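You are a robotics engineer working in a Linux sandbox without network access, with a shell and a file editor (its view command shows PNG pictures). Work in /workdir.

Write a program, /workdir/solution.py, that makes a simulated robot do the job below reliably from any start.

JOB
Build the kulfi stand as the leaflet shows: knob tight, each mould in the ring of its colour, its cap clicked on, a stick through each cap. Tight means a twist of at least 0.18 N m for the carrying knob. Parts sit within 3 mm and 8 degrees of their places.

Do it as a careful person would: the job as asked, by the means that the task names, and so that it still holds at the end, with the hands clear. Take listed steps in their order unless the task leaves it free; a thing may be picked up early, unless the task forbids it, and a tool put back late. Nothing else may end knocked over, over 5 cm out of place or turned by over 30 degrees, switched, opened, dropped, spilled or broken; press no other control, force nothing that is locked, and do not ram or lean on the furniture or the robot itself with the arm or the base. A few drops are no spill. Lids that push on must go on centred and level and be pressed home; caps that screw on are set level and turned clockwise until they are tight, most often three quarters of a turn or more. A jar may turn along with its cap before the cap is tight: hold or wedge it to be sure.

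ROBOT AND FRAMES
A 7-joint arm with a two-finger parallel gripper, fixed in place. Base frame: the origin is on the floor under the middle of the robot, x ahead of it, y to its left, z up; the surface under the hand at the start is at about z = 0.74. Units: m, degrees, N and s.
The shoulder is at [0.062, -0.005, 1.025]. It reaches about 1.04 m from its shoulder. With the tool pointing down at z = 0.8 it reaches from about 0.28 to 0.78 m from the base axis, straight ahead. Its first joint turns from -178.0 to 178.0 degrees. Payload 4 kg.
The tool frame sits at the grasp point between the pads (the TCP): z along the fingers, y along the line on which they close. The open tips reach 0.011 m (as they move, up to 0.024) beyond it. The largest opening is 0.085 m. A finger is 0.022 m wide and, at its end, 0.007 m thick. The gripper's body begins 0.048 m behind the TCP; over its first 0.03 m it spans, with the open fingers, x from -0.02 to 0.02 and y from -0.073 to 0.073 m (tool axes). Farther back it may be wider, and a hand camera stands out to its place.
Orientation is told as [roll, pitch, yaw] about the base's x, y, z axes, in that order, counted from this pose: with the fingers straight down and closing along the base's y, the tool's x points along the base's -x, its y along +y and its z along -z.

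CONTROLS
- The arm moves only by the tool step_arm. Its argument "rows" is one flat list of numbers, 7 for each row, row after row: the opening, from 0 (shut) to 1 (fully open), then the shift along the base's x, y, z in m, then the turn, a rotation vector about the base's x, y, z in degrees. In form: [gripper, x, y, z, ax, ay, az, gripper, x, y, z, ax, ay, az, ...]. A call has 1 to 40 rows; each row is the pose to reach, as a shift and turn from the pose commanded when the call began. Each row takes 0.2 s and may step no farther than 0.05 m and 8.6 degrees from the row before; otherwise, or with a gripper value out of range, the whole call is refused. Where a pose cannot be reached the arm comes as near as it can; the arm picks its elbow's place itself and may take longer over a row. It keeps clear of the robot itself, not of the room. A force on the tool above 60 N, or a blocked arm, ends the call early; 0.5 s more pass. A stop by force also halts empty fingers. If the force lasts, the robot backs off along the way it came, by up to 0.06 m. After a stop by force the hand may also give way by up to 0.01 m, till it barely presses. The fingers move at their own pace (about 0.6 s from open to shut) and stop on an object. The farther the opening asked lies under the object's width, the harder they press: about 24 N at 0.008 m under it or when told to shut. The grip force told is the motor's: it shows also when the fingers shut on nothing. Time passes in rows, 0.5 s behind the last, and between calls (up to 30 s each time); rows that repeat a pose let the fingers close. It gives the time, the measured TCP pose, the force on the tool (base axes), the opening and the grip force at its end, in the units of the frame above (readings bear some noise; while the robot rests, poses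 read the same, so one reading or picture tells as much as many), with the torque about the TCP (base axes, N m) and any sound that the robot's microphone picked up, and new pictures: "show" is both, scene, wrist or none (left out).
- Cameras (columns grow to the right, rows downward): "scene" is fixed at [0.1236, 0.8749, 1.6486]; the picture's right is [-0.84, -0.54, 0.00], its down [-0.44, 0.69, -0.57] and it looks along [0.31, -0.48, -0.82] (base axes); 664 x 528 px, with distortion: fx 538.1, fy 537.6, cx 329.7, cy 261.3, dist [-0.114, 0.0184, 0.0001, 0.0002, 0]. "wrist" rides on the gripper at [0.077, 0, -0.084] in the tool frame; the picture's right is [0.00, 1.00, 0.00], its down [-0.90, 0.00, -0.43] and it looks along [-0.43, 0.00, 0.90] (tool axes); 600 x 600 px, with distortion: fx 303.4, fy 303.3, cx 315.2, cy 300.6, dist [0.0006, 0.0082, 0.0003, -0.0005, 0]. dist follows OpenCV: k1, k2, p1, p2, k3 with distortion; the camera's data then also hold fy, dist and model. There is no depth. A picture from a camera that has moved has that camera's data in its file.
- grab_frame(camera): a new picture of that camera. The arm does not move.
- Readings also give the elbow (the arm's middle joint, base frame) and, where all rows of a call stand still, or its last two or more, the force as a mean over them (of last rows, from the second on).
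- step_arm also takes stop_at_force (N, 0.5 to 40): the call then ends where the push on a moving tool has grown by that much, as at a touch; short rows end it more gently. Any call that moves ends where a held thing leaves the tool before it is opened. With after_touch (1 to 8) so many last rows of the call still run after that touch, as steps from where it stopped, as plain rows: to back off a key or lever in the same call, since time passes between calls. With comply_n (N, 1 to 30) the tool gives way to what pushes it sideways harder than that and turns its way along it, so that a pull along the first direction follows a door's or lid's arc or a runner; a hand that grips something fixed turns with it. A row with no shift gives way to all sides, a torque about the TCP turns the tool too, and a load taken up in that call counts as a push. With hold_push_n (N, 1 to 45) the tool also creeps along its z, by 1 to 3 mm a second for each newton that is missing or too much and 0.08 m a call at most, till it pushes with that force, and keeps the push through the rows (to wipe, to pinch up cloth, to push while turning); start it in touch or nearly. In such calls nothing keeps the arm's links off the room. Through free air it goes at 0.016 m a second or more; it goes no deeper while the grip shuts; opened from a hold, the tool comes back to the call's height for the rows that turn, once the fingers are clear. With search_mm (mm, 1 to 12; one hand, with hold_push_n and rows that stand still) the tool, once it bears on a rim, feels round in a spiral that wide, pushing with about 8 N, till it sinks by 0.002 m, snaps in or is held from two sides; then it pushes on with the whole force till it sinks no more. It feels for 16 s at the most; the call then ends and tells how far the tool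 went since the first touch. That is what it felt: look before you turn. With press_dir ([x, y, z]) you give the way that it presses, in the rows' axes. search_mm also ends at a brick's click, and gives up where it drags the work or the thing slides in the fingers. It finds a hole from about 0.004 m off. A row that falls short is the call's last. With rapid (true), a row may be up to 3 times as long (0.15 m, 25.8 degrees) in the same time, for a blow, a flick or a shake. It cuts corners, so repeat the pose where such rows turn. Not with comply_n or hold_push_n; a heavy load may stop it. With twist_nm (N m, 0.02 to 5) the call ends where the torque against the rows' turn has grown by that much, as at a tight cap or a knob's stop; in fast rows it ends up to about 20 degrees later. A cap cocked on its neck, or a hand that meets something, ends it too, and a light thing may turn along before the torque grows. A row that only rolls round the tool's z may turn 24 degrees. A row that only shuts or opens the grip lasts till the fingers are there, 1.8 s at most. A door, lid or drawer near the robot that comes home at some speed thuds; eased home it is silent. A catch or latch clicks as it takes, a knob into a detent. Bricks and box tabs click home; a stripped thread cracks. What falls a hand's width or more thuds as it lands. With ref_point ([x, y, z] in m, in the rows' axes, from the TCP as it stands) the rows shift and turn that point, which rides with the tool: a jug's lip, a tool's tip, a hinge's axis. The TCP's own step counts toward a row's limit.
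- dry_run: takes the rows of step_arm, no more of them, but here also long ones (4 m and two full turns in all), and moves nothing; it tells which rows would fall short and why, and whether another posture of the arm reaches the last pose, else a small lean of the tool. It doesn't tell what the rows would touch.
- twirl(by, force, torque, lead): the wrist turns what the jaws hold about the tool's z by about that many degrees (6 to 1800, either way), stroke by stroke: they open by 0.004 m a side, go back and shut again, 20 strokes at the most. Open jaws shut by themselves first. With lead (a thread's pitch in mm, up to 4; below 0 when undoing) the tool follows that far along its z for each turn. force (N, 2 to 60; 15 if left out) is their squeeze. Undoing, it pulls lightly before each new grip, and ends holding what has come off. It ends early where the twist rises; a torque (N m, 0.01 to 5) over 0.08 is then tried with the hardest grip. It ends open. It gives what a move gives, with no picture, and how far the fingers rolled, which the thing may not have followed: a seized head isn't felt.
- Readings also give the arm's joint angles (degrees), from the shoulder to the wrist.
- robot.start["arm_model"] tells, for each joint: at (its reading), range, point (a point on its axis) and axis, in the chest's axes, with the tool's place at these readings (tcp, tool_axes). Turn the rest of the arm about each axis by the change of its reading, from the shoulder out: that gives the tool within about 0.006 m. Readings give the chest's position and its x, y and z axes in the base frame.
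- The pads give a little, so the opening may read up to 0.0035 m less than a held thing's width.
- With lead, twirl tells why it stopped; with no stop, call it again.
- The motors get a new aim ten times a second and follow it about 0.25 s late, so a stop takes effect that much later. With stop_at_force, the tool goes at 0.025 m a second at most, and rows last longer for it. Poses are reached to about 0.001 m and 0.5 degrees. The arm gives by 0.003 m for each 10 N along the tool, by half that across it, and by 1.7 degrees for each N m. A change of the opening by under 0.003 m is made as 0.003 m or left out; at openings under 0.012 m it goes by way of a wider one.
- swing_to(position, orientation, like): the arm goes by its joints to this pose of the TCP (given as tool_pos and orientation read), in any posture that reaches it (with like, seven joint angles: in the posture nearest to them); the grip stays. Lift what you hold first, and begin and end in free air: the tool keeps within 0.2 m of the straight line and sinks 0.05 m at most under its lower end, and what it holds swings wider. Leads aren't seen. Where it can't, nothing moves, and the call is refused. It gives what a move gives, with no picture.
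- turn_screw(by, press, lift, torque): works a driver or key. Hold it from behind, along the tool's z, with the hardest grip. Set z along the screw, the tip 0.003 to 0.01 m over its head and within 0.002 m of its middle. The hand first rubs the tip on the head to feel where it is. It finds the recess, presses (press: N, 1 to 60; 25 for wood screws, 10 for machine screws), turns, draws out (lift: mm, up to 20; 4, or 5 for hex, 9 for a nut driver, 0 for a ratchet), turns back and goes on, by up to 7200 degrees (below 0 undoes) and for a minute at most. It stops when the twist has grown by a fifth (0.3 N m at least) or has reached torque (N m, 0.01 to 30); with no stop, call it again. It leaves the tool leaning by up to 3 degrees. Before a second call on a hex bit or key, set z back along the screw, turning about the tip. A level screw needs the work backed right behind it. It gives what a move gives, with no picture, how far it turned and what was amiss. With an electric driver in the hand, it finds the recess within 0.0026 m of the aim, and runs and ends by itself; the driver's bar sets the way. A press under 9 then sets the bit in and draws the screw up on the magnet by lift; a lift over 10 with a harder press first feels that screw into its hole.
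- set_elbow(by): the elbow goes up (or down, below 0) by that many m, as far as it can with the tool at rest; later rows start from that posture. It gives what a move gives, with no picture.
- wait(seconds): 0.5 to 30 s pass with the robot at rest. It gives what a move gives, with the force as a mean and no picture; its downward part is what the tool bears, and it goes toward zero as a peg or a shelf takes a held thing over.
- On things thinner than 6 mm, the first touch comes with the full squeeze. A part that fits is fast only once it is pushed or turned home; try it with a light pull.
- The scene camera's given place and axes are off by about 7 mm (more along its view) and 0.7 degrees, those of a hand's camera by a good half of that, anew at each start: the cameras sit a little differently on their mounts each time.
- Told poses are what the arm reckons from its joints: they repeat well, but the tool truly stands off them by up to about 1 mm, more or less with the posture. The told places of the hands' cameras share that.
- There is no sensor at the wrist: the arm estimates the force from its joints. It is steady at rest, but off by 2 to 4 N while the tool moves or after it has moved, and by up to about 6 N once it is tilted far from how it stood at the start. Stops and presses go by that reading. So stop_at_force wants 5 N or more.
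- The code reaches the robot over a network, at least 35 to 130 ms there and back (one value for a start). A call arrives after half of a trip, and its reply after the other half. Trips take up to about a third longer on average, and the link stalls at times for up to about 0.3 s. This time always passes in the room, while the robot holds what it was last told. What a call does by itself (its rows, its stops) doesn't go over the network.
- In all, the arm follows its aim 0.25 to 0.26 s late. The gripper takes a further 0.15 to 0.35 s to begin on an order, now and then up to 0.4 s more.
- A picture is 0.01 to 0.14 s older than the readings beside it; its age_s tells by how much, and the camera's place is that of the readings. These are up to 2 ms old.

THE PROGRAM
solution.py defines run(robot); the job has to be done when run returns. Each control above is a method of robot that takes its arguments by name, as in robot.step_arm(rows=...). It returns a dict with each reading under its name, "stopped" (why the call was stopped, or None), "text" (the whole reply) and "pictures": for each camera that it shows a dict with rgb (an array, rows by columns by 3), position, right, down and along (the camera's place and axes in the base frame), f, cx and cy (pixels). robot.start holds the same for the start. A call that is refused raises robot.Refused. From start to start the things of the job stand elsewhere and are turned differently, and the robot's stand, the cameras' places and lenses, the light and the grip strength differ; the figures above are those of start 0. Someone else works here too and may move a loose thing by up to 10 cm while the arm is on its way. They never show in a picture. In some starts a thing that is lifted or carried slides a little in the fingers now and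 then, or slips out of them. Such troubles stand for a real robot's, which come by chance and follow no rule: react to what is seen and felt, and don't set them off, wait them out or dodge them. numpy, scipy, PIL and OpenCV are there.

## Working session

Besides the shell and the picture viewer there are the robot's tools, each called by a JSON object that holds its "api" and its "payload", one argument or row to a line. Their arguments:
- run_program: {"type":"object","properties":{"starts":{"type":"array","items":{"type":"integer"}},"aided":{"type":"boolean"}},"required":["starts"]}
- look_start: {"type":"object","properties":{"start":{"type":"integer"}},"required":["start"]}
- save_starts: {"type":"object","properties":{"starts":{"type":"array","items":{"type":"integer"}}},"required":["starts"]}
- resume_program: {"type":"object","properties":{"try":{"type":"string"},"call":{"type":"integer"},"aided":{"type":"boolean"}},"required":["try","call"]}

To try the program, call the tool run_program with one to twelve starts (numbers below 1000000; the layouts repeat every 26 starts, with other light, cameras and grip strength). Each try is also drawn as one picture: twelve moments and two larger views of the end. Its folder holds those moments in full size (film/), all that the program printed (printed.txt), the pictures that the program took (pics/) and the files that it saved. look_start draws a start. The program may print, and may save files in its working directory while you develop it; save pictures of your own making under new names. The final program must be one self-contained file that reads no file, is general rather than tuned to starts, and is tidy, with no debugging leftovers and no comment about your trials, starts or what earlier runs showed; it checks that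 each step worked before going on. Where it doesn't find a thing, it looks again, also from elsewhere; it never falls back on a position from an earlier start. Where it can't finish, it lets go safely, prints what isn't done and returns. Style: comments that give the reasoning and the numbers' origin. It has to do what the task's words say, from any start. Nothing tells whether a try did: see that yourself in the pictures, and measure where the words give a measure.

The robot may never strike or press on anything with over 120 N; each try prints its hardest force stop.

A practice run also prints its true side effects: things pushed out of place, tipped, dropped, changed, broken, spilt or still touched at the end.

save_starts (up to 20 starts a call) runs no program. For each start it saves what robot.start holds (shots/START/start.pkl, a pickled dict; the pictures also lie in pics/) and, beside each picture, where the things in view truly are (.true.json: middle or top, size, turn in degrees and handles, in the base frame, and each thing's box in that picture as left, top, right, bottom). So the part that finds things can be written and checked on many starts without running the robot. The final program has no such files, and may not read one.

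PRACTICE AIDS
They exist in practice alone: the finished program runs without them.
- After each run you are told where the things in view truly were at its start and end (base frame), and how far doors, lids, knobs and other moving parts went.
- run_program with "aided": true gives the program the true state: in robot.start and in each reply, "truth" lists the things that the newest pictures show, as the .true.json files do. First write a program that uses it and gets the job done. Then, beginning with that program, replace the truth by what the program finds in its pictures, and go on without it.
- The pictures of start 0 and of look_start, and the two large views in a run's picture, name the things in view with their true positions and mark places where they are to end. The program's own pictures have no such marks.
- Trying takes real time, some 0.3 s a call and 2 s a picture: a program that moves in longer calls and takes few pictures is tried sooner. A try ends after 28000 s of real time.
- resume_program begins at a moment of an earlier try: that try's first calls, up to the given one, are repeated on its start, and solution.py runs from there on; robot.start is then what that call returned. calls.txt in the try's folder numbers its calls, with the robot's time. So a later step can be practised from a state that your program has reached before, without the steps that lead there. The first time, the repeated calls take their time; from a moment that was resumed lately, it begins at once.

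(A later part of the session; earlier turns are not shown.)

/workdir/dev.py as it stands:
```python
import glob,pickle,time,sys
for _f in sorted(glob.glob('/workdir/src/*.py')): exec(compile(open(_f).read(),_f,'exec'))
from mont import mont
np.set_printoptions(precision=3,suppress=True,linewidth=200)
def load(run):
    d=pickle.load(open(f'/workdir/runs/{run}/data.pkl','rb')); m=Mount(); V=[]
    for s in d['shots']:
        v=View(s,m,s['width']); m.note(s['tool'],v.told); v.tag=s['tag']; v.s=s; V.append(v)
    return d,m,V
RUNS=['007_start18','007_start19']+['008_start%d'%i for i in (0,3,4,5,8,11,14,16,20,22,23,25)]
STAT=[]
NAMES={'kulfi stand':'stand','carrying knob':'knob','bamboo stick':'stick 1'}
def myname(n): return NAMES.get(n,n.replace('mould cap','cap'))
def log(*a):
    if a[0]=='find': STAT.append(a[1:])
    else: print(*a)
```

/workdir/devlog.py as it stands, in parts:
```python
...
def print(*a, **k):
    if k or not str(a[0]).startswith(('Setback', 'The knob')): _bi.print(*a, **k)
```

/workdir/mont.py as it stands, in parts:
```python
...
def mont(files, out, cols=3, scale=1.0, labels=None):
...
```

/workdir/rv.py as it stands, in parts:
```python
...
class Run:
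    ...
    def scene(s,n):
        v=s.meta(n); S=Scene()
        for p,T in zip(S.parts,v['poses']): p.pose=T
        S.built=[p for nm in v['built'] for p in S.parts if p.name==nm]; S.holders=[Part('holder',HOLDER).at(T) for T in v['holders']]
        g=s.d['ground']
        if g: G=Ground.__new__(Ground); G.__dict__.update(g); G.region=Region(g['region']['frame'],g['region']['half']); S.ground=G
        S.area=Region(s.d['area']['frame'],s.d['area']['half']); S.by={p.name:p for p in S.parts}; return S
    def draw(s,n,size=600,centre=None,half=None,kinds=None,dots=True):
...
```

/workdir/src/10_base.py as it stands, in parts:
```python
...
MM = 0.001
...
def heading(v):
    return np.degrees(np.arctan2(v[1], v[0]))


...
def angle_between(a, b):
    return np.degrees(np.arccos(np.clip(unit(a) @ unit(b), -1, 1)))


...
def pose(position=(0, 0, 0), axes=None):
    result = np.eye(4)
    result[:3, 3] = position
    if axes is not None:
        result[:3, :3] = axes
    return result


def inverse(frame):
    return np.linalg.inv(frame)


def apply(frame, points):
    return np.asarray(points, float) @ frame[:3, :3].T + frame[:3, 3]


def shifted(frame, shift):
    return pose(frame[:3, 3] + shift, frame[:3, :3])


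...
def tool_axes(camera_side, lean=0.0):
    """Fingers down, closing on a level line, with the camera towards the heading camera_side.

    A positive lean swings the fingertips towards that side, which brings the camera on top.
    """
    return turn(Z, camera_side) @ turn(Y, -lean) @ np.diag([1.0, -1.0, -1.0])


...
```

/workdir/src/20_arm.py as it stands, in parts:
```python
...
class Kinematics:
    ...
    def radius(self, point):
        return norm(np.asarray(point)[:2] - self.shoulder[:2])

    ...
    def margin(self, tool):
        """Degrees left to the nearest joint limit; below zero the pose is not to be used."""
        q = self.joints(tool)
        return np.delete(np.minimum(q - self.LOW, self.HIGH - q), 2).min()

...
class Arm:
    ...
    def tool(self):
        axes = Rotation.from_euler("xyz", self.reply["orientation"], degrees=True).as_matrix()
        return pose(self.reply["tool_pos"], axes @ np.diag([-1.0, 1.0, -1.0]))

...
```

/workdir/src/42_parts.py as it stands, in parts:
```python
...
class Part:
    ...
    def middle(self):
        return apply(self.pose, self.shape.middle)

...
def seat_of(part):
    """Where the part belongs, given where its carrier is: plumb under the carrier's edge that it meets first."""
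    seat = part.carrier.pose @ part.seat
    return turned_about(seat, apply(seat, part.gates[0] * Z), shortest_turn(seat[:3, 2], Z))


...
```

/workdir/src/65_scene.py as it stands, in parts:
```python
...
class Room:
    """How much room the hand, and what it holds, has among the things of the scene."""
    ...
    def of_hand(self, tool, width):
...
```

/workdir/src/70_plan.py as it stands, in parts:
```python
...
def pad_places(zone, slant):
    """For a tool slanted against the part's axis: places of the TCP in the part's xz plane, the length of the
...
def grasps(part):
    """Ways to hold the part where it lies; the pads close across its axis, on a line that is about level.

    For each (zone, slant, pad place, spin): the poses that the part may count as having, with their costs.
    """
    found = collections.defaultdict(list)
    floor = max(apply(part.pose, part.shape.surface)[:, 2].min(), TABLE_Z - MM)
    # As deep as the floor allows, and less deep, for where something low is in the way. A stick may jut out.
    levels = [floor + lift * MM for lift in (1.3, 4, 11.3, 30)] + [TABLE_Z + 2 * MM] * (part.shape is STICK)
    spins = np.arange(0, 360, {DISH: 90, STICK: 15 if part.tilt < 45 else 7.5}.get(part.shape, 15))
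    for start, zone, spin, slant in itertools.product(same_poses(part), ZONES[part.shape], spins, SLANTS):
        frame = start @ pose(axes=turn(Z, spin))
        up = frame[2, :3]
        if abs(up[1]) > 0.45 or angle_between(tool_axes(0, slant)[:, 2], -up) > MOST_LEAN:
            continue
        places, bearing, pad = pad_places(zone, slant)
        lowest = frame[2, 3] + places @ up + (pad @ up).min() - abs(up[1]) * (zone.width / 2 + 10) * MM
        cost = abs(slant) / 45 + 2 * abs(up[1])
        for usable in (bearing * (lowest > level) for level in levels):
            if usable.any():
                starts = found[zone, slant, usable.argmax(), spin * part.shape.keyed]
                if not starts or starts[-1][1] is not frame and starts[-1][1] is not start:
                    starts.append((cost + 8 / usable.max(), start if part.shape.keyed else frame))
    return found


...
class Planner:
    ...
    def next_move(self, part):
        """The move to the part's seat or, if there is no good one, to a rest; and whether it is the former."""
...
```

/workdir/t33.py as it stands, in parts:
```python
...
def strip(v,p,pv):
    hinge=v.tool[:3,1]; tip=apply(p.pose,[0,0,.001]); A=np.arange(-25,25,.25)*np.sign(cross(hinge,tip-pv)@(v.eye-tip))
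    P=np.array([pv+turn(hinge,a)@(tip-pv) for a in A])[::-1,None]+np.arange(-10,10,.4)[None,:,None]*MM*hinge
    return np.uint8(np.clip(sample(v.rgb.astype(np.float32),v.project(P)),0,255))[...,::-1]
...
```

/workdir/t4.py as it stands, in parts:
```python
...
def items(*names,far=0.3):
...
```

View /workdir/v/a.png

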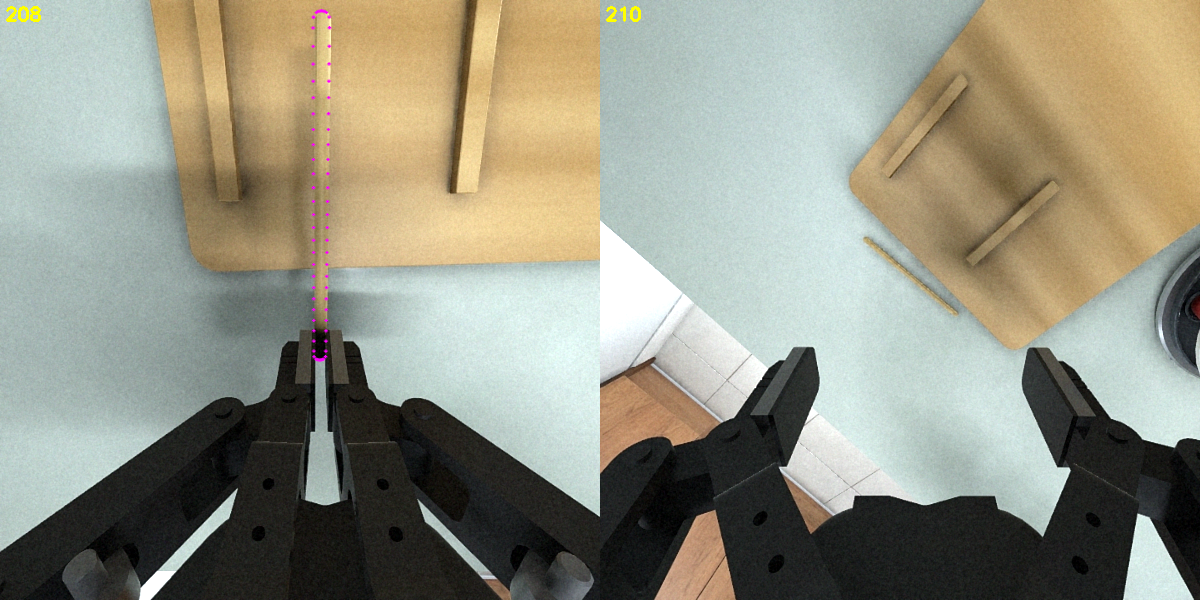

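```bash
cd /workdir && export OMP_NUM_THREADS=1 OPENBLAS_NUM_THREADS=1; cat > t65.py <<'E'
from rv import *
for run in sorted(glob.glob('runs/03[46]_start*')):
    R=Run(run[5:]); 
    for v in R.d['views']:
        if v['n']<1000: continue
        S=R.scene(v['n']); A=inverse(S.area.frame); h=apply(A,np.mean([x.pose[:3,3] for x in S.holders],0))
        for p in S.parts:
            if p.shape is STICK and p.pose is not None and p.tilt>85 and p.middle[2]>.749: print(run[5:],v['n'],p.name[14:],(apply(A,p.middle)*1000).round(),round(heading((A@p.pose)[:3,2])),'holders',(h*1000).round(),(S.area.half*1000).round())
E
python t65.py
```

```text
034_start67 1584 blue cap [-142.  335.   13.] 180 holders [ -77. -180.   10.] [162. 375.]
034_start68 1579 blue cap [-34. -97.  13.] 62 holders [ -89. -178.   10.] [165. 377.]
034_start68 1595 blue cap [-140.  278.   13.] -180 holders [ -89. -178.   10.] [165. 377.]
034_start68 1667 red cap [-140.  338.   13.] -180 holders [ -89. -178.   10.] [165. 377.]
034_start69 1389 blue cap [-17. -85.   9.] 0 holders [ -87. -180.   10.] [163. 375.]
034_start69 1389 blue cap [-17. -85.   9.] 0 holders [ -87. -180.   10.] [163. 375.]
034_start69 1389 blue cap [-17. -85.   9.] 0 holders [ -87. -180.   10.] [163. 375.]
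034_start69 1389 blue cap [-17. -85.   9.] 0 holders [ -87. -180.   10.] [163. 375.]
034_start69 1389 blue cap [-17. -85.   9.] 0 holders [ -87. -180.   10.] [163. 375.]
034_start69 1389 blue cap [-17. -85.   9.] 0 holders [ -87. -180.   10.] [163. 375.]
034_start69 1465 green cap [ -30. -143.   13.] 65 holders [ -87. -180.   10.] [163. 375.]
034_start69 1481 green cap [-143.  335.   13.] 180 holders [ -87. -180.   10.] [163. 375.]
034_start69 1538 red cap [-143.  335.   13.] 180 holders [ -87. -180.   10.] [163. 375.]
034_start70 1650 blue cap [-143.  353.   13.] 180 holders [ -88. -183.   10.] [163. 377.]
034_start70 1692 green cap [  4. -58.   9.] 63 holders [ -88. -183.   10.] [163. 377.]
034_start70 1709 green cap [-143.  353.   13.] 180 holders [ -88. -183.   10.] [163. 377.]
034_start71 1292 blue cap [-13.  26.  92.] -100 holders [ -91. -185.   10.] [165. 380.]
034_start71 1309 blue cap [-140.  285.   13.] 180 holders [ -91. -185.   10.] [165. 380.]
034_start71 1349 green cap [ -38. -130.   14.] 86 holders [ -91. -185.   10.] [165. 380.]
034_start71 1365 green cap [-140.  285.   13.] 180 holders [ -91. -185.   10.] [165. 380.]
034_start83 1704 blue cap [ -45. -108.   15.] -103 holders [ -80. -187.   10.] [168. 384.]
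034_start83 1720 blue cap [-113. -334.   13.] -180 holders [ -80. -187.   10.] [168. 384.]
034_start83 1776 red cap [-79. -59.   9.] 119 holders [ -80. -187.   10.] [168. 384.]
034_start83 1776 red cap [-79. -59.   9.] 119 holders [ -80. -187.   10.] [168. 384.]
034_start83 1776 red cap [-79. -59.   9.] 119 holders [ -80. -187.   10.] [168. 384.]
034_start83 1776 red cap [-79. -59.   9.] 119 holders [ -80. -187.   10.] [168. 384.]
034_start83 1776 red cap [-79. -59.   9.] 119 holders [ -80. -187.   10.] [168. 384.]
034_start83 1776 red cap [-79. -59.   9.] 119 holders [ -80. -187.   10.] [168. 384.]
034_start83 1776 red cap [-79. -59.   9.] 119 holders [ -80. -187.   10.] [168. 384.]
034_start83 1776 red cap [-79. -59.   9.] 119 holders [ -80. -187.   10.] [168. 384.]
034_start83 1776 red cap [-79. -59.   9.] 119 holders [ -80. -187.   10.] [168. 384.]
034_start83 1786 red cap [-79. -59.   9.] 119 holders [ -80. -187.   10.] [168. 384.]
034_start83 1786 red cap [-79. -59.   9.] 119 holders [ -80. -187.   10.] [168. 384.]
034_start83 1786 red cap [-79. -59.   9.] 119 holders [ -80. -187.   10.] [168. 384.]
034_start83 1786 red cap [-79. -59.   9.] 119 holders [ -80. -187.   10.] [168. 384.]
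034_start83 1786 red cap [-79. -59.   9.] 119 holders [ -80. -187.   10.] [168. 384.]
034_start86 1510 red cap [-143.  335.   13.] 180 holders [ -93. -184.   10.] [163. 385.]
034_start86 1525 red cap [-143.  335.   13.] 180 holders [ -93. -184.   10.] [163. 385.]
036_start72 1595 green cap [-143.  310.   13.] 180 holders [ -87. -181.   10.] [163. 375.]
036_start72 1642 red cap [-125. -143.   13.] 172 holders [ -87. -181.   10.] [163. 375.]
036_start72 1682 yellow cap [ -82. -106.   14.] 42 holders [ -87. -181.   10.] [163. 375.]
036_start72 1698 yellow cap [-143.  340.   13.] 180 holders [ -87. -181.   10.] [163. 375.]
036_start72 1733 green cap [-143.  340.   13.] 180 holders [ -87. -181.   10.] [163. 375.]
036_start72 1771 green cap [-143.  340.   13.] 180 holders [ -87. -181.   10.] [163. 375.]
036_start74 1467 green cap [-59. -83.  10.] 0 holders [ -90. -178.   10.] [160. 373.]
036_start74 1526 green cap [-145.  337.   13.] 180 holders [ -90. -178.   10.] [160. 373.]
036_start74 1549 green cap [-145.  337.   13.] 180 holders [ -90. -178.   10.] [160. 373.]
036_start74 1563 green cap [-145.  337.   13.] 180 holders [ -90. -178.   10.] [160. 373.]
036_start74 1578 green cap [-145.  337.   13.] 180 holders [ -90. -178.   10.] [160. 373.]
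036_start78 1512 red cap [-142.  340.   13.] 180 holders [ -88. -180.   10.] [162. 375.]
036_start79 1595 red cap [-38. -61.  65.] 66 holders [ -90. -185.   10.] [165. 380.]
036_start79 1611 red cap [-145.  340.   13.] 180 holders [ -90. -185.   10.] [165. 380.]
```

View /workdir/start0/pics/000_scene.png

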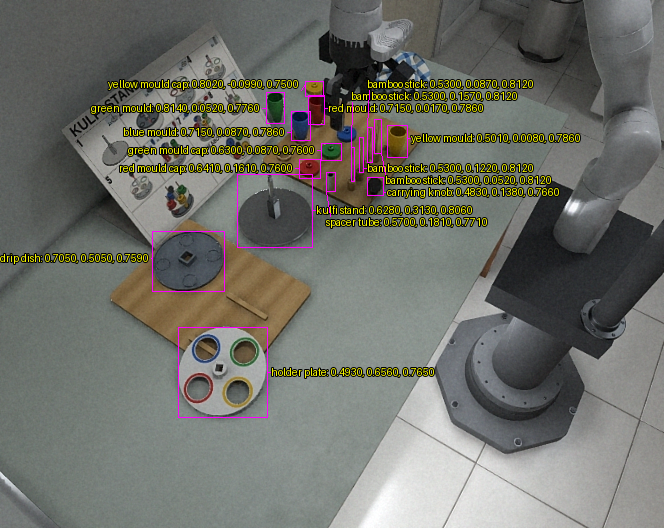

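```bash
cd /workdir && grep -A200 "call 526$" runs/036_start74/log.txt | grep -v "stops so far: [0-9]*$" | grep -E "==|SETBACK|at grasp|closed|held pic|lowered" | cut -c1-170 | head -24; echo; grep -A300 "call 733$" runs/036_start72/log.txt | grep -E "==|SETBACK|at grasp|closed|held pic|lowered" | cut -c1-170 | head -30
```

```text
1187.1 == stick for the red cap final cost 0.5 slant 0 w 5/19 tcp [  0.   0. 120.] call 526
1202.0    at grasp [-0.11  0.19 -0.02] F [-1.  -1.6 -0.5]
1203.4    closed 5.7 32.4 F [-1.1 -1.6 -0.7]
1211.6    SETBACK dev drop F [ 0.4 -1.7  0.7]
1232.7 == stick for the red cap final cost 5.7 slant 16 w 5/19 tcp [-14.   0. 132.] call 549
1252.4    at grasp [ 0.19 -0.39 -0.29] F [ 0.8 -1.7  1.5]
1253.8    closed 5.7 31.4 F [ 0.7 -1.9  1.6]
1267.1    held pic 118 [0. 0. 0. 0. 0. 0.] sup 0.88/0.88 seen 0.7 err [-0.4 -0.6  0.1] tilt 0.0/0
1276.4    lowered -9.0 [1.32 0.24 0.84] F [-0.8 -1.8  0.9]
1280.1 == stick for the yellow cap final cost 0.4 slant 0 w 5/19 tcp [  0.   0. 120.] call 563
1291.6    at grasp [-0.5  -0.62 -0.62] F [-0.5 -1.2  0.7]
1293.0    closed 5.7 31.6 F [-1.  -1.5 -0.5]
1302.7    held pic 122 [0. 0. 0. 0. 0. 0.] sup 0.80/0.80 seen 0.6 err [-0.4 -0.   1. ] tilt 0.3/0
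1312.0    lowered -9.0 [-0.4  -0.58  1.54] F [-0.6 -1.7  0.8]
1315.9 == stick for the green cap final cost 2.6 slant -52 w 5/19 tcp [ 14.   0. 118.] call 578
1329.0    at grasp [ 0.23  0.14 -0.49] F [-0.2 -2.6  2.7]
1333.5    closed 5.2 31.4 F [-0.6 -2.1  4.3]
1347.4    held pic 126 [0. 0. 0. 0. 0. 0.] sup 0.86/0.86 seen 0.8 err [-0.2  0.2  0.4] tilt 0.7/180
1357.2    lowered -9.0 [-0.05 -0.03  1.88] F [ 1.1 -1.   1.5]

1930.6 == stick for the green cap final cost 2.0 slant -23 w 5/19 tcp [  8.   0. 122.] call 733
1939.5    at grasp [ 0.07 -0.31  0.04] F [3.9 2.5 1.1]
1943.2    closed 5.2 21.0 F [3.9 2.6 3.4]
1947.2    SETBACK the arm stopped short (stopped in row 6: the held thing left the tool; the commanded pose is now the measured one) F [3.  0.7 1.5]
1966.7 == stick for the green cap REST cost 3.0 slant -75 w 5/19 tcp [22.  0. 88.] call 757
1989.0    at grasp [-0.5  -0.52  0.21] F [1.4 0.8 0.4]
1990.5    closed 5.6 21.2 F [1.2 1.  0.5]
1996.0    held pic 192 [0. 0. 0. 0. 0. 0.] sup 0.31/0.31 seen 0.7 err [ 0.7  0.6 -0.7] tilt 90.0/89
1999.6    lowered -4.0 [ 0.1   0.82 -0.7 ] F [-0.7  0.5  5.7]
2003.5 == stick for the green cap final cost 2.0 slant -23 w 5/19 tcp [  8.   0. 122.] call 771
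2014.3    at grasp [-0.65  0.17  0.18] F [2.4 0.7 0.9]
2018.1    closed 5.2 21.4 F [ 2.5 -0.2  1.1]
2028.4    held pic 195 [0. 0. 0. 0. 0. 0.] sup 0.86/0.86 seen 0.7 err [ 0.  -0.2  0.3] tilt 0.4/0
2037.4    lowered -9.0 [-0.15  0.57  1.12] F [ 1.  -0.9  2.7]
2082.0 == blue cap final cost 5.7 slant 16 w 15/21 tcp [-1.  0. 39.] call 809
2097.5    SETBACK something has been moved F [2.4 0.4 0.7]
2113.4 == blue cap final cost inf  call 821
2113.4    SETBACK there was no way to grip the blue cap F [3.  0.4 1.1]
2155.6 == blue cap final cost inf  call 830
2155.6    SETBACK there was no way to grip the blue cap F [4.  0.4 0.4]
2197.5 == blue cap final cost inf  call 839
2197.5    SETBACK there was no way to grip the blue cap F [2.3 1.1 0.3]
2240.6 == blue cap final cost inf  call 848
2240.6    SETBACK there was no way to grip the blue cap F [ 2.7 -0.5  1.4]
```

```bash
cd /workdir && export OMP_NUM_THREADS=1 OPENBLAS_NUM_THREADS=1; grep -E "find (blue|red) cap" runs/036_start72/log.txt runs/036_start76/log.txt | cut -c1-170 | head -24; cat > t66.py <<'E'
from rv import *
out=[]
for run,n,name in (('036_start72',1379,'blue cap'),('036_start76',1408,'red cap')):
    R=Run(run); S=R.scene(n); p=S.by[name]; last=max(v['n'] for v in R.d['views'] if v['n']<1000 and v['call']<=n-1000)
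    for k in range(last-3,last+1):
        R.d['snaps'].append(('x',k,name,p.pose)); out.append(R.draw(k,380,half=70,kinds=['x']))
mont(out,'v/a.png',4)
E
python t66.py
```

```text
runs/036_start72/log.txt:  65.3 find blue cap [0.41 0.81 1.   5.  ] [  37. -546.  760.]  pic 10
runs/036_start72/log.txt:  65.3 find red cap [0.43 0.76 0.99 5.59] [ 227. -599.  760.] err [-0.3  0.  -0.2] tilt 0.0/0 pic 10
runs/036_start72/log.txt: 958.0 find blue cap [0.36 0.76 1.   3.66] [ 357. -502.  825.]  pic 85
runs/036_start72/log.txt:1000.6 find blue cap [0.35 0.76 1.   3.41] [ 357. -502.  824.]  pic 89
runs/036_start72/log.txt:1043.5 find blue cap [0.32 0.77 1.   3.41] [ 357. -502.  825.]  pic 93
runs/036_start72/log.txt:1086.9 find blue cap [0.33 0.75 1.   3.42] [ 357. -502.  825.]  pic 97
runs/036_start72/log.txt:1263.4 find blue cap [0.29 0.75 1.   3.33] [ 357. -502.  825.]  pic 116
runs/036_start72/log.txt:1306.2 find blue cap [0.32 0.76 1.   3.33] [ 357. -502.  825.]  pic 120
runs/036_start72/log.txt:1349.0 find blue cap [0.32 0.74 1.   3.33] [ 357. -502.  825.]  pic 124
runs/036_start72/log.txt:1391.7 find blue cap [0.32 0.75 1.   3.35] [ 357. -502.  825.]  pic 128
runs/036_start72/log.txt:1434.6 find blue cap [0.31 0.72 1.   3.37] [ 357. -502.  825.]  pic 132
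runs/036_start72/log.txt:1477.3 find blue cap [0.31 0.73 1.   3.37] [ 357. -502.  825.]  pic 136
runs/036_start72/log.txt:2113.4 find blue cap [0.19 0.72 1.   2.44] [ 374. -601.  825.]  pic 207
runs/036_start72/log.txt:2155.6 find blue cap [0.32 0.71 1.   3.36] [ 375. -601.  825.]  pic 211
runs/036_start72/log.txt:2197.5 find blue cap [0.32 0.75 1.   3.37] [ 374. -601.  825.]  pic 215
runs/036_start72/log.txt:2240.6 find blue cap [0.32 0.73 1.   3.34] [ 374. -601.  825.]  pic 219
runs/036_start76/log.txt:  64.2 find blue cap [0.44 0.81 1.   5.13] [  67. -630.  760.]  pic 10
runs/036_start76/log.txt:  64.2 find red cap [0.44 0.79 0.99 6.  ] [ 231. -613.  760.] err [-0.3  0.1 -0.4] tilt 0.0/0 pic 10
runs/036_start76/log.txt: 895.0 find red cap [0.43 0.77 1.   3.83] [ 361. -607.  823.] err [-0.  -0.2  0.5] tilt 134.5/135 pic 116
runs/036_start76/log.txt: 926.9 find red cap [0.46 0.76 1.   3.85] [ 361. -607.  824.] err [ 0.1 -0.2  0.6] tilt 134.4/135 pic 120
runs/036_start76/log.txt: 958.9 find red cap [0.45 0.76 1.   3.85] [ 361. -607.  824.] err [ 0.1 -0.1  0.5] tilt 134.6/135 pic 124
runs/036_start76/log.txt: 991.1 find red cap [0.45 0.76 1.   3.84] [ 361. -607.  824.] err [ 0.1 -0.2  0.6] tilt 134.9/135 pic 128
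runs/036_start76/log.txt:1217.0 find red cap [0.49 0.77 1.   3.71] [ 363. -599.  819.] err [-0.7  0.4  0.1] tilt 140.2/141 pic 159
runs/036_start76/log.txt:1280.6 find red cap [0.36 0.79 0.98 4.  ] [ 350. -447.  750.] err [-0.1 -0.2 -0.4] tilt 0.0/0 pic 166
```

View /workdir/v/a.png

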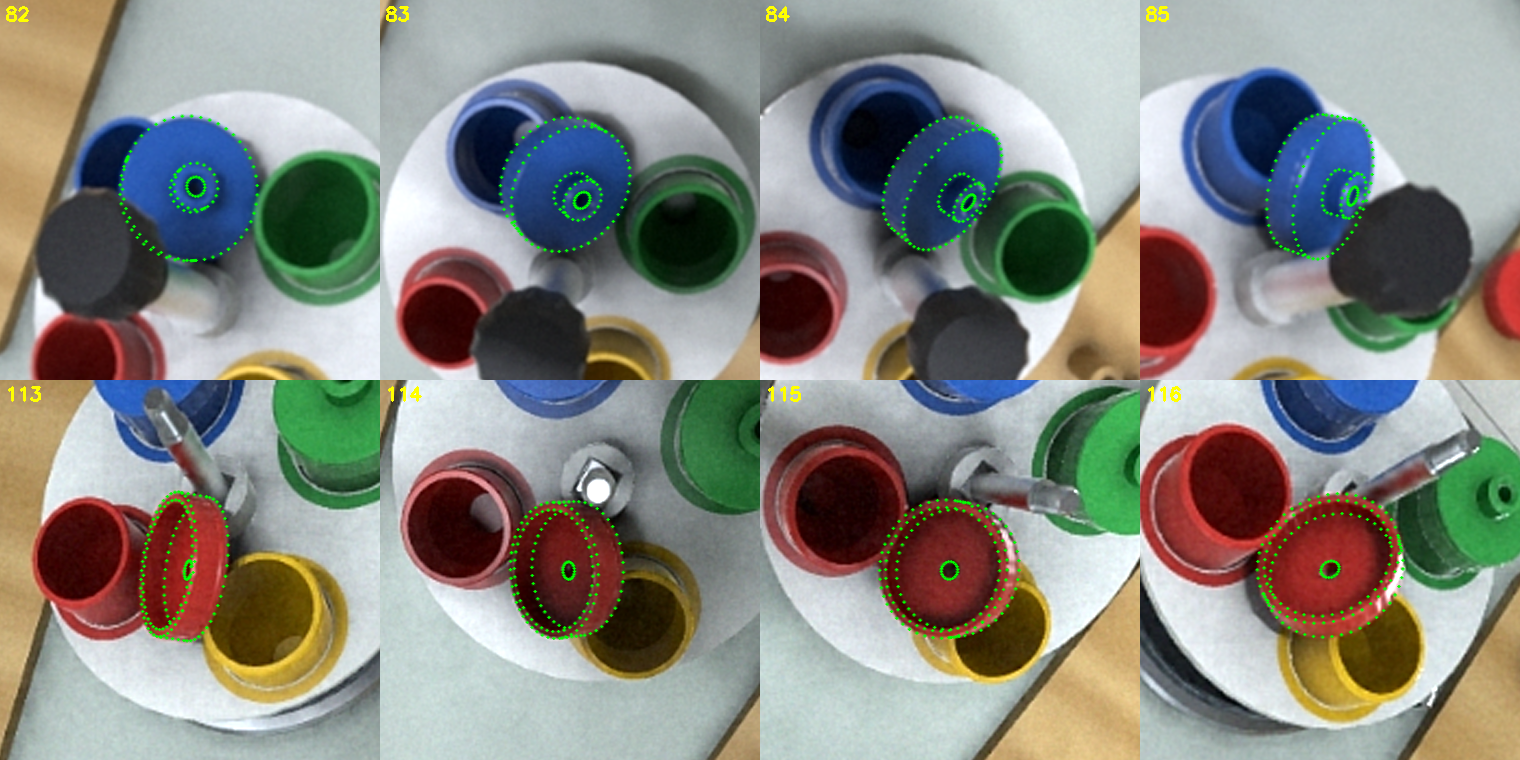

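```bash
cd /workdir && export OMP_NUM_THREADS=1 OPENBLAS_NUM_THREADS=1; cat > t67.py <<'E'
from rv import *
import dev,inspect
src=open('src/70_plan.py').read()
for lim in (0.45,0.75,0.95):
  exec(src.replace('abs(up[1]) > 0.45','abs(up[1]) > %f'%lim),dev.__dict__)
  for run,n,name in (('036_start72',1379,'blue cap'),('036_start72',1476,'blue cap'),('036_start76',1408,'red cap'),('036_start76',1408,'red cap+')):
    R=Run(run); S=R.scene(n); p=S.by[name.strip('+')]
    if '+' in name:
        for q in S.parts[3:5]: q.pose=seat_of(q); S.built.append(q)
    P=dev.Planner(S,R.K); t=time.time(); m,final=P.next_move(p)
    print(lim,run,n,name,round(p.tilt),final,round(m.cost,1),'' if m.tool is None else (round(m.width*1000),round(m.opening*1000),round(angle_between(m.tool[:3,2],-Z)),(m.start@m.tool)[2,:3].round(2)),round(time.time()-t))
E
python t67.py
```

```text
0.45 036_start72 1379 blue cap 37 True inf  66
0.45 036_start72 1476 blue cap 37 True inf  62
0.45 036_start76 1408 red cap 134 True inf  16
0.45 036_start76 1408 red cap+ 134 True inf  17
0.75 036_start72 1379 blue cap 37 True inf  69
0.75 036_start72 1476 blue cap 37 True inf  69
0.75 036_start76 1408 red cap 134 True inf  18
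0.75 036_start76 1408 red cap+ 134 True inf  16
0.95 036_start72 1379 blue cap 37 True inf  60
0.95 036_start72 1476 blue cap 37 True inf  61
0.95 036_start76 1408 red cap 134 True inf  16
0.95 036_start76 1408 red cap+ 134 True inf  17
```

```bash
cd /workdir && export OMP_NUM_THREADS=1 OPENBLAS_NUM_THREADS=1; cat > t68.py <<'E'
from rv import *
import dev
src=open('src/70_plan.py').read()
exec(src.replace('abs(up[1]) > 0.45','abs(up[1]) > 0.95'),dev.__dict__)
for run,n,name in (('036_start72',1379,'blue cap'),('036_start76',1408,'red cap+')):
    R=Run(run); S=R.scene(n); p=S.by[name.strip('+')]
    if '+' in name:
        for q in S.parts[3:5]: q.pose=seat_of(q); S.built.append(q)
    P=dev.Planner(S,R.K); room=Room(S,[p],p); out=[]
    print('radius',R.K.radius(p.middle),R.K.radius(S.stand.middle), apply(inverse(S.stand.pose),p.middle))
    for (zone,slant,place,spin),starts in dev.grasps(p).items():
        tcp,b=(v[place] for v in dev.pad_places(zone,slant)[:2]); tool=pose(tcp,tool_axes(0,slant))
        for c,st in starts:
            T=st@tool; w=zone.width*MM
            out.append((min(room.of_hand(T,w+2*MM),room.of_hand(T,w+6*MM))*1000,min(room.of_hand(shifted(T,h*MM*Z),w+6*MM) for h in (15,30,45))*1000,zone.width,slant,b,T[2,1],angle_between(T[:3,2],-Z),R.K.margin(T),R.K.margin(shifted(T,.045*Z))))
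    out=np.array(sorted(out,reverse=True)); print(out[:12].round(1)); print(out[out[:,-2]>-4][:8].round(1))
E
python t68.py
```

```text
radius 0.5829294396048703 0.5467165006146116 [ 0.01  -0.035  0.085]
[[  7.5   0.4  14.6 -82.5   4.3  -0.2  47.5 -19.4 -22.2]
 [  7.5   0.4  14.6  82.5   4.3   0.2  47.5 -19.4 -22.2]
 [  7.3   0.9  14.6  75.    4.1   0.3  45.  -24.2 -27.2]
 [  7.3   0.9  14.6 -75.    4.1  -0.3  45.  -24.2 -27.2]
 [  7.    2.3  14.6  82.5   4.3   0.3  51.9 -27.7 -30.6]
 [  7.    2.3  14.6 -82.5   4.3  -0.3  51.9 -27.7 -30.6]
 [  6.4   0.3  14.6  67.5   4.    0.3  38.3 -20.4 -23.7]
 [  6.4   0.3  14.6 -67.5   4.   -0.3  38.3 -20.4 -23.7]
 [  6.   -1.4  14.6  90.    4.7   0.2  54.8 -22.1 -24.7]
 [  6.   -1.4  14.6 -90.    4.7  -0.2  54.8 -22.1 -24.7]
 [  5.7   6.3  47.6 -90.    3.6  -0.4  65.  -38.4 -41.2]
 [  5.7   6.3  47.6  90.    3.6   0.4  65.  -38.4 -41.2]]
[[  4.8  -2.6  14.6   4.    5.    0.3  40.1  10.5  15.7]
 [  4.8  -2.6  14.6  -4.    5.   -0.3  40.1  41.9  45.7]
 [  4.6  -2.7  14.6 -30.    4.   -0.2  66.   34.1  32.4]
 [  4.6  -2.7  14.6  30.    4.    0.2  66.    7.5  11.4]
 [  4.4  -2.7  14.6 -12.    4.2  -0.4  45.8  45.3  41.9]
 [  4.3  -3.   14.6 -22.5   4.   -0.2  58.6  41.   38.8]
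 [  4.3  -3.   14.6  22.5   4.    0.2  58.6  10.7  15.1]
 [  4.2  -2.8  14.6  -8.    4.8  -0.3  43.7  46.1  48.4]]
radius 0.6776552433931838 0.7071465647746104 [-0.007  0.03   0.083]
[[  -1.7   -4.1   47.6  -90.     5.7    0.5   59.7   -7.4  -14.5]
 [  -1.8   -1.9   47.6 -172.5    7.4   -0.4   39.2  -17.   -17. ]
 [  -1.8   -1.9   47.6  172.5    7.4    0.4   39.2  -17.   -17. ]
 [  -2.2   -3.    47.6 -157.5    7.6   -0.4   27.9  -17.   -17. ]
 [  -2.2   -3.    47.6  157.5    7.6    0.4   27.9  -17.   -17. ]
 [  -2.6   -3.    47.6  150.     7.9    0.4   23.7  -17.   -17. ]
 [  -2.6   -3.    47.6 -150.     7.9   -0.4   23.7  -17.   -17. ]
 [  -2.7   -4.    47.6  -97.5    5.7    0.5   53.7   -8.1  -17.5]
 [  -2.8   -0.5   47.6 -172.5    7.2    0.4   52.1   -4.    -6.8]
 [  -2.8   -0.8   47.6 -165.     8.4   -0.4   33.2  -17.   -17. ]
 [  -2.8   -1.1   47.6 -180.     7.4    0.4   45.5  -17.   -17. ]
 [  -2.8   -1.1   47.6  180.     7.4   -0.4   45.5  -17.   -17. ]]
[[  -3.3   -4.    47.6   97.5    5.7   -0.5   53.7    1.7    9.5]
 [  -3.5   -4.    47.6  105.     5.7   -0.5   48.    -2.1    7.2]
 [  -3.9   -5.7   47.6  165.     8.8    0.    30.5    8.8    3.9]
 [  -3.9   -5.7   47.6 -165.     8.8   -0.    30.5    8.8    3.9]
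 [  -3.9   -4.4   47.6  172.5    8.9    0.    38.     0.8   -5.1]
 [  -3.9   -4.4   47.6 -172.5    8.9   -0.    38.     0.8   -5.1]
 [  -3.9   -5.2   47.6 -165.     8.6   -0.    30.5    8.2    3. ]
 [  -3.9   -5.2   47.6  165.     8.6    0.    30.5    8.2    3. ]]
```

```bash
cd /workdir && mkdir -p bak/c14 && cp src/* bak/c14/ && cat src/10_base.py | sed -n 1,121p
```

```text
import collections
import contextlib
import copy
import functools
import itertools
import re

import cv2
import numpy as np
from scipy import ndimage
from scipy.spatial import KDTree
from scipy.spatial.transform import Rotation

MM = 0.001
X, Y, Z = np.eye(3)
TABLE_Z = 0.74  # told with the job; the parts' true heights are measured
BOARD_Z = TABLE_Z + 10 * MM  # the wooden boards that the parts are laid out on


class Setback(Exception):
    """A step did not work; the caller looks again and makes a new plan."""


# ---------------------------------------------------------------- geometry
# A pose is a 4x4 matrix. Angles are in degrees.

def unit(v):
    v = np.asarray(v, float)
    return v / np.maximum(np.linalg.norm(v, axis=-1, keepdims=True), 1e-12)


def norm(v):
    return np.linalg.norm(v, axis=-1)


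def wrap(angle, period=360.0):
    return (angle + period / 2) % period - period / 2


def heading(v):
    return np.degrees(np.arctan2(v[1], v[0]))


def towards(angle):
    return np.array([np.cos(np.radians(angle)), np.sin(np.radians(angle)), 0.0])


def angle_between(a, b):
    return np.degrees(np.arccos(np.clip(unit(a) @ unit(b), -1, 1)))


def cross(a, b):
    return np.array([a[1] * b[2] - a[2] * b[1], a[2] * b[0] - a[0] * b[2], a[0] * b[1] - a[1] * b[0]])


def signed_angle(a, b, axis):
    return np.degrees(np.arctan2(cross(a, b) @ axis, a @ b))


def turn(axis, angle):
    return cv2.Rodrigues(np.radians(angle) * np.asarray(axis, float))[0]


def rotvec(matrix):
    return Rotation.from_matrix(matrix[:3, :3]).as_rotvec(degrees=True)


def pose(position=(0, 0, 0), axes=None):
    result = np.eye(4)
    result[:3, 3] = position
    if axes is not None:
        result[:3, :3] = axes
    return result


def inverse(frame):
    return np.linalg.inv(frame)


def apply(frame, points):
    return np.asarray(points, float) @ frame[:3, :3].T + frame[:3, 3]


def shifted(frame, shift):
    return pose(frame[:3, 3] + shift, frame[:3, :3])


def turned_about(frame, point, rotation):
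    return pose(point + rotation @ (frame[:3, 3] - point), rotation @ frame[:3, :3])


def shortest_turn(a, b):
    """The smallest rotation that takes direction a to direction b."""
    axis = cross(a, b)
    if norm(axis) < 1e-9:
        axis = cross(a, X if abs(a[0]) < 0.9 else Y)
    return turn(unit(axis), angle_between(a, b))


def blend(a, b, share):
    between = rotvec(b[:3, :3] @ a[:3, :3].T)
    return pose(a[:3, 3] + share * (b[:3, 3] - a[:3, 3]), turn(between, share) @ a[:3, :3])


def gap(a, b):
    """Distance and angle between two poses."""
    cosine = (np.trace(a[:3, :3].T @ b[:3, :3]) - 1) / 2
    return norm(a[:3, 3] - b[:3, 3]), np.degrees(np.arccos(np.clip(cosine, -1, 1)))


def tool_axes(camera_side, lean=0.0):
    """Fingers down, closing on a level line, with the camera towards the heading camera_side.

    A positive lean swings the fingertips towards that side, which brings the camera on top.
    """
    return turn(Z, camera_side) @ turn(Y, -lean) @ np.diag([1.0, -1.0, -1.0])


def small_pose(values):
    """A pose from a shift in mm and a rotation vector in degrees."""
    return pose(np.asarray(values[:3]) * MM, turn(values[3:], 1))
```

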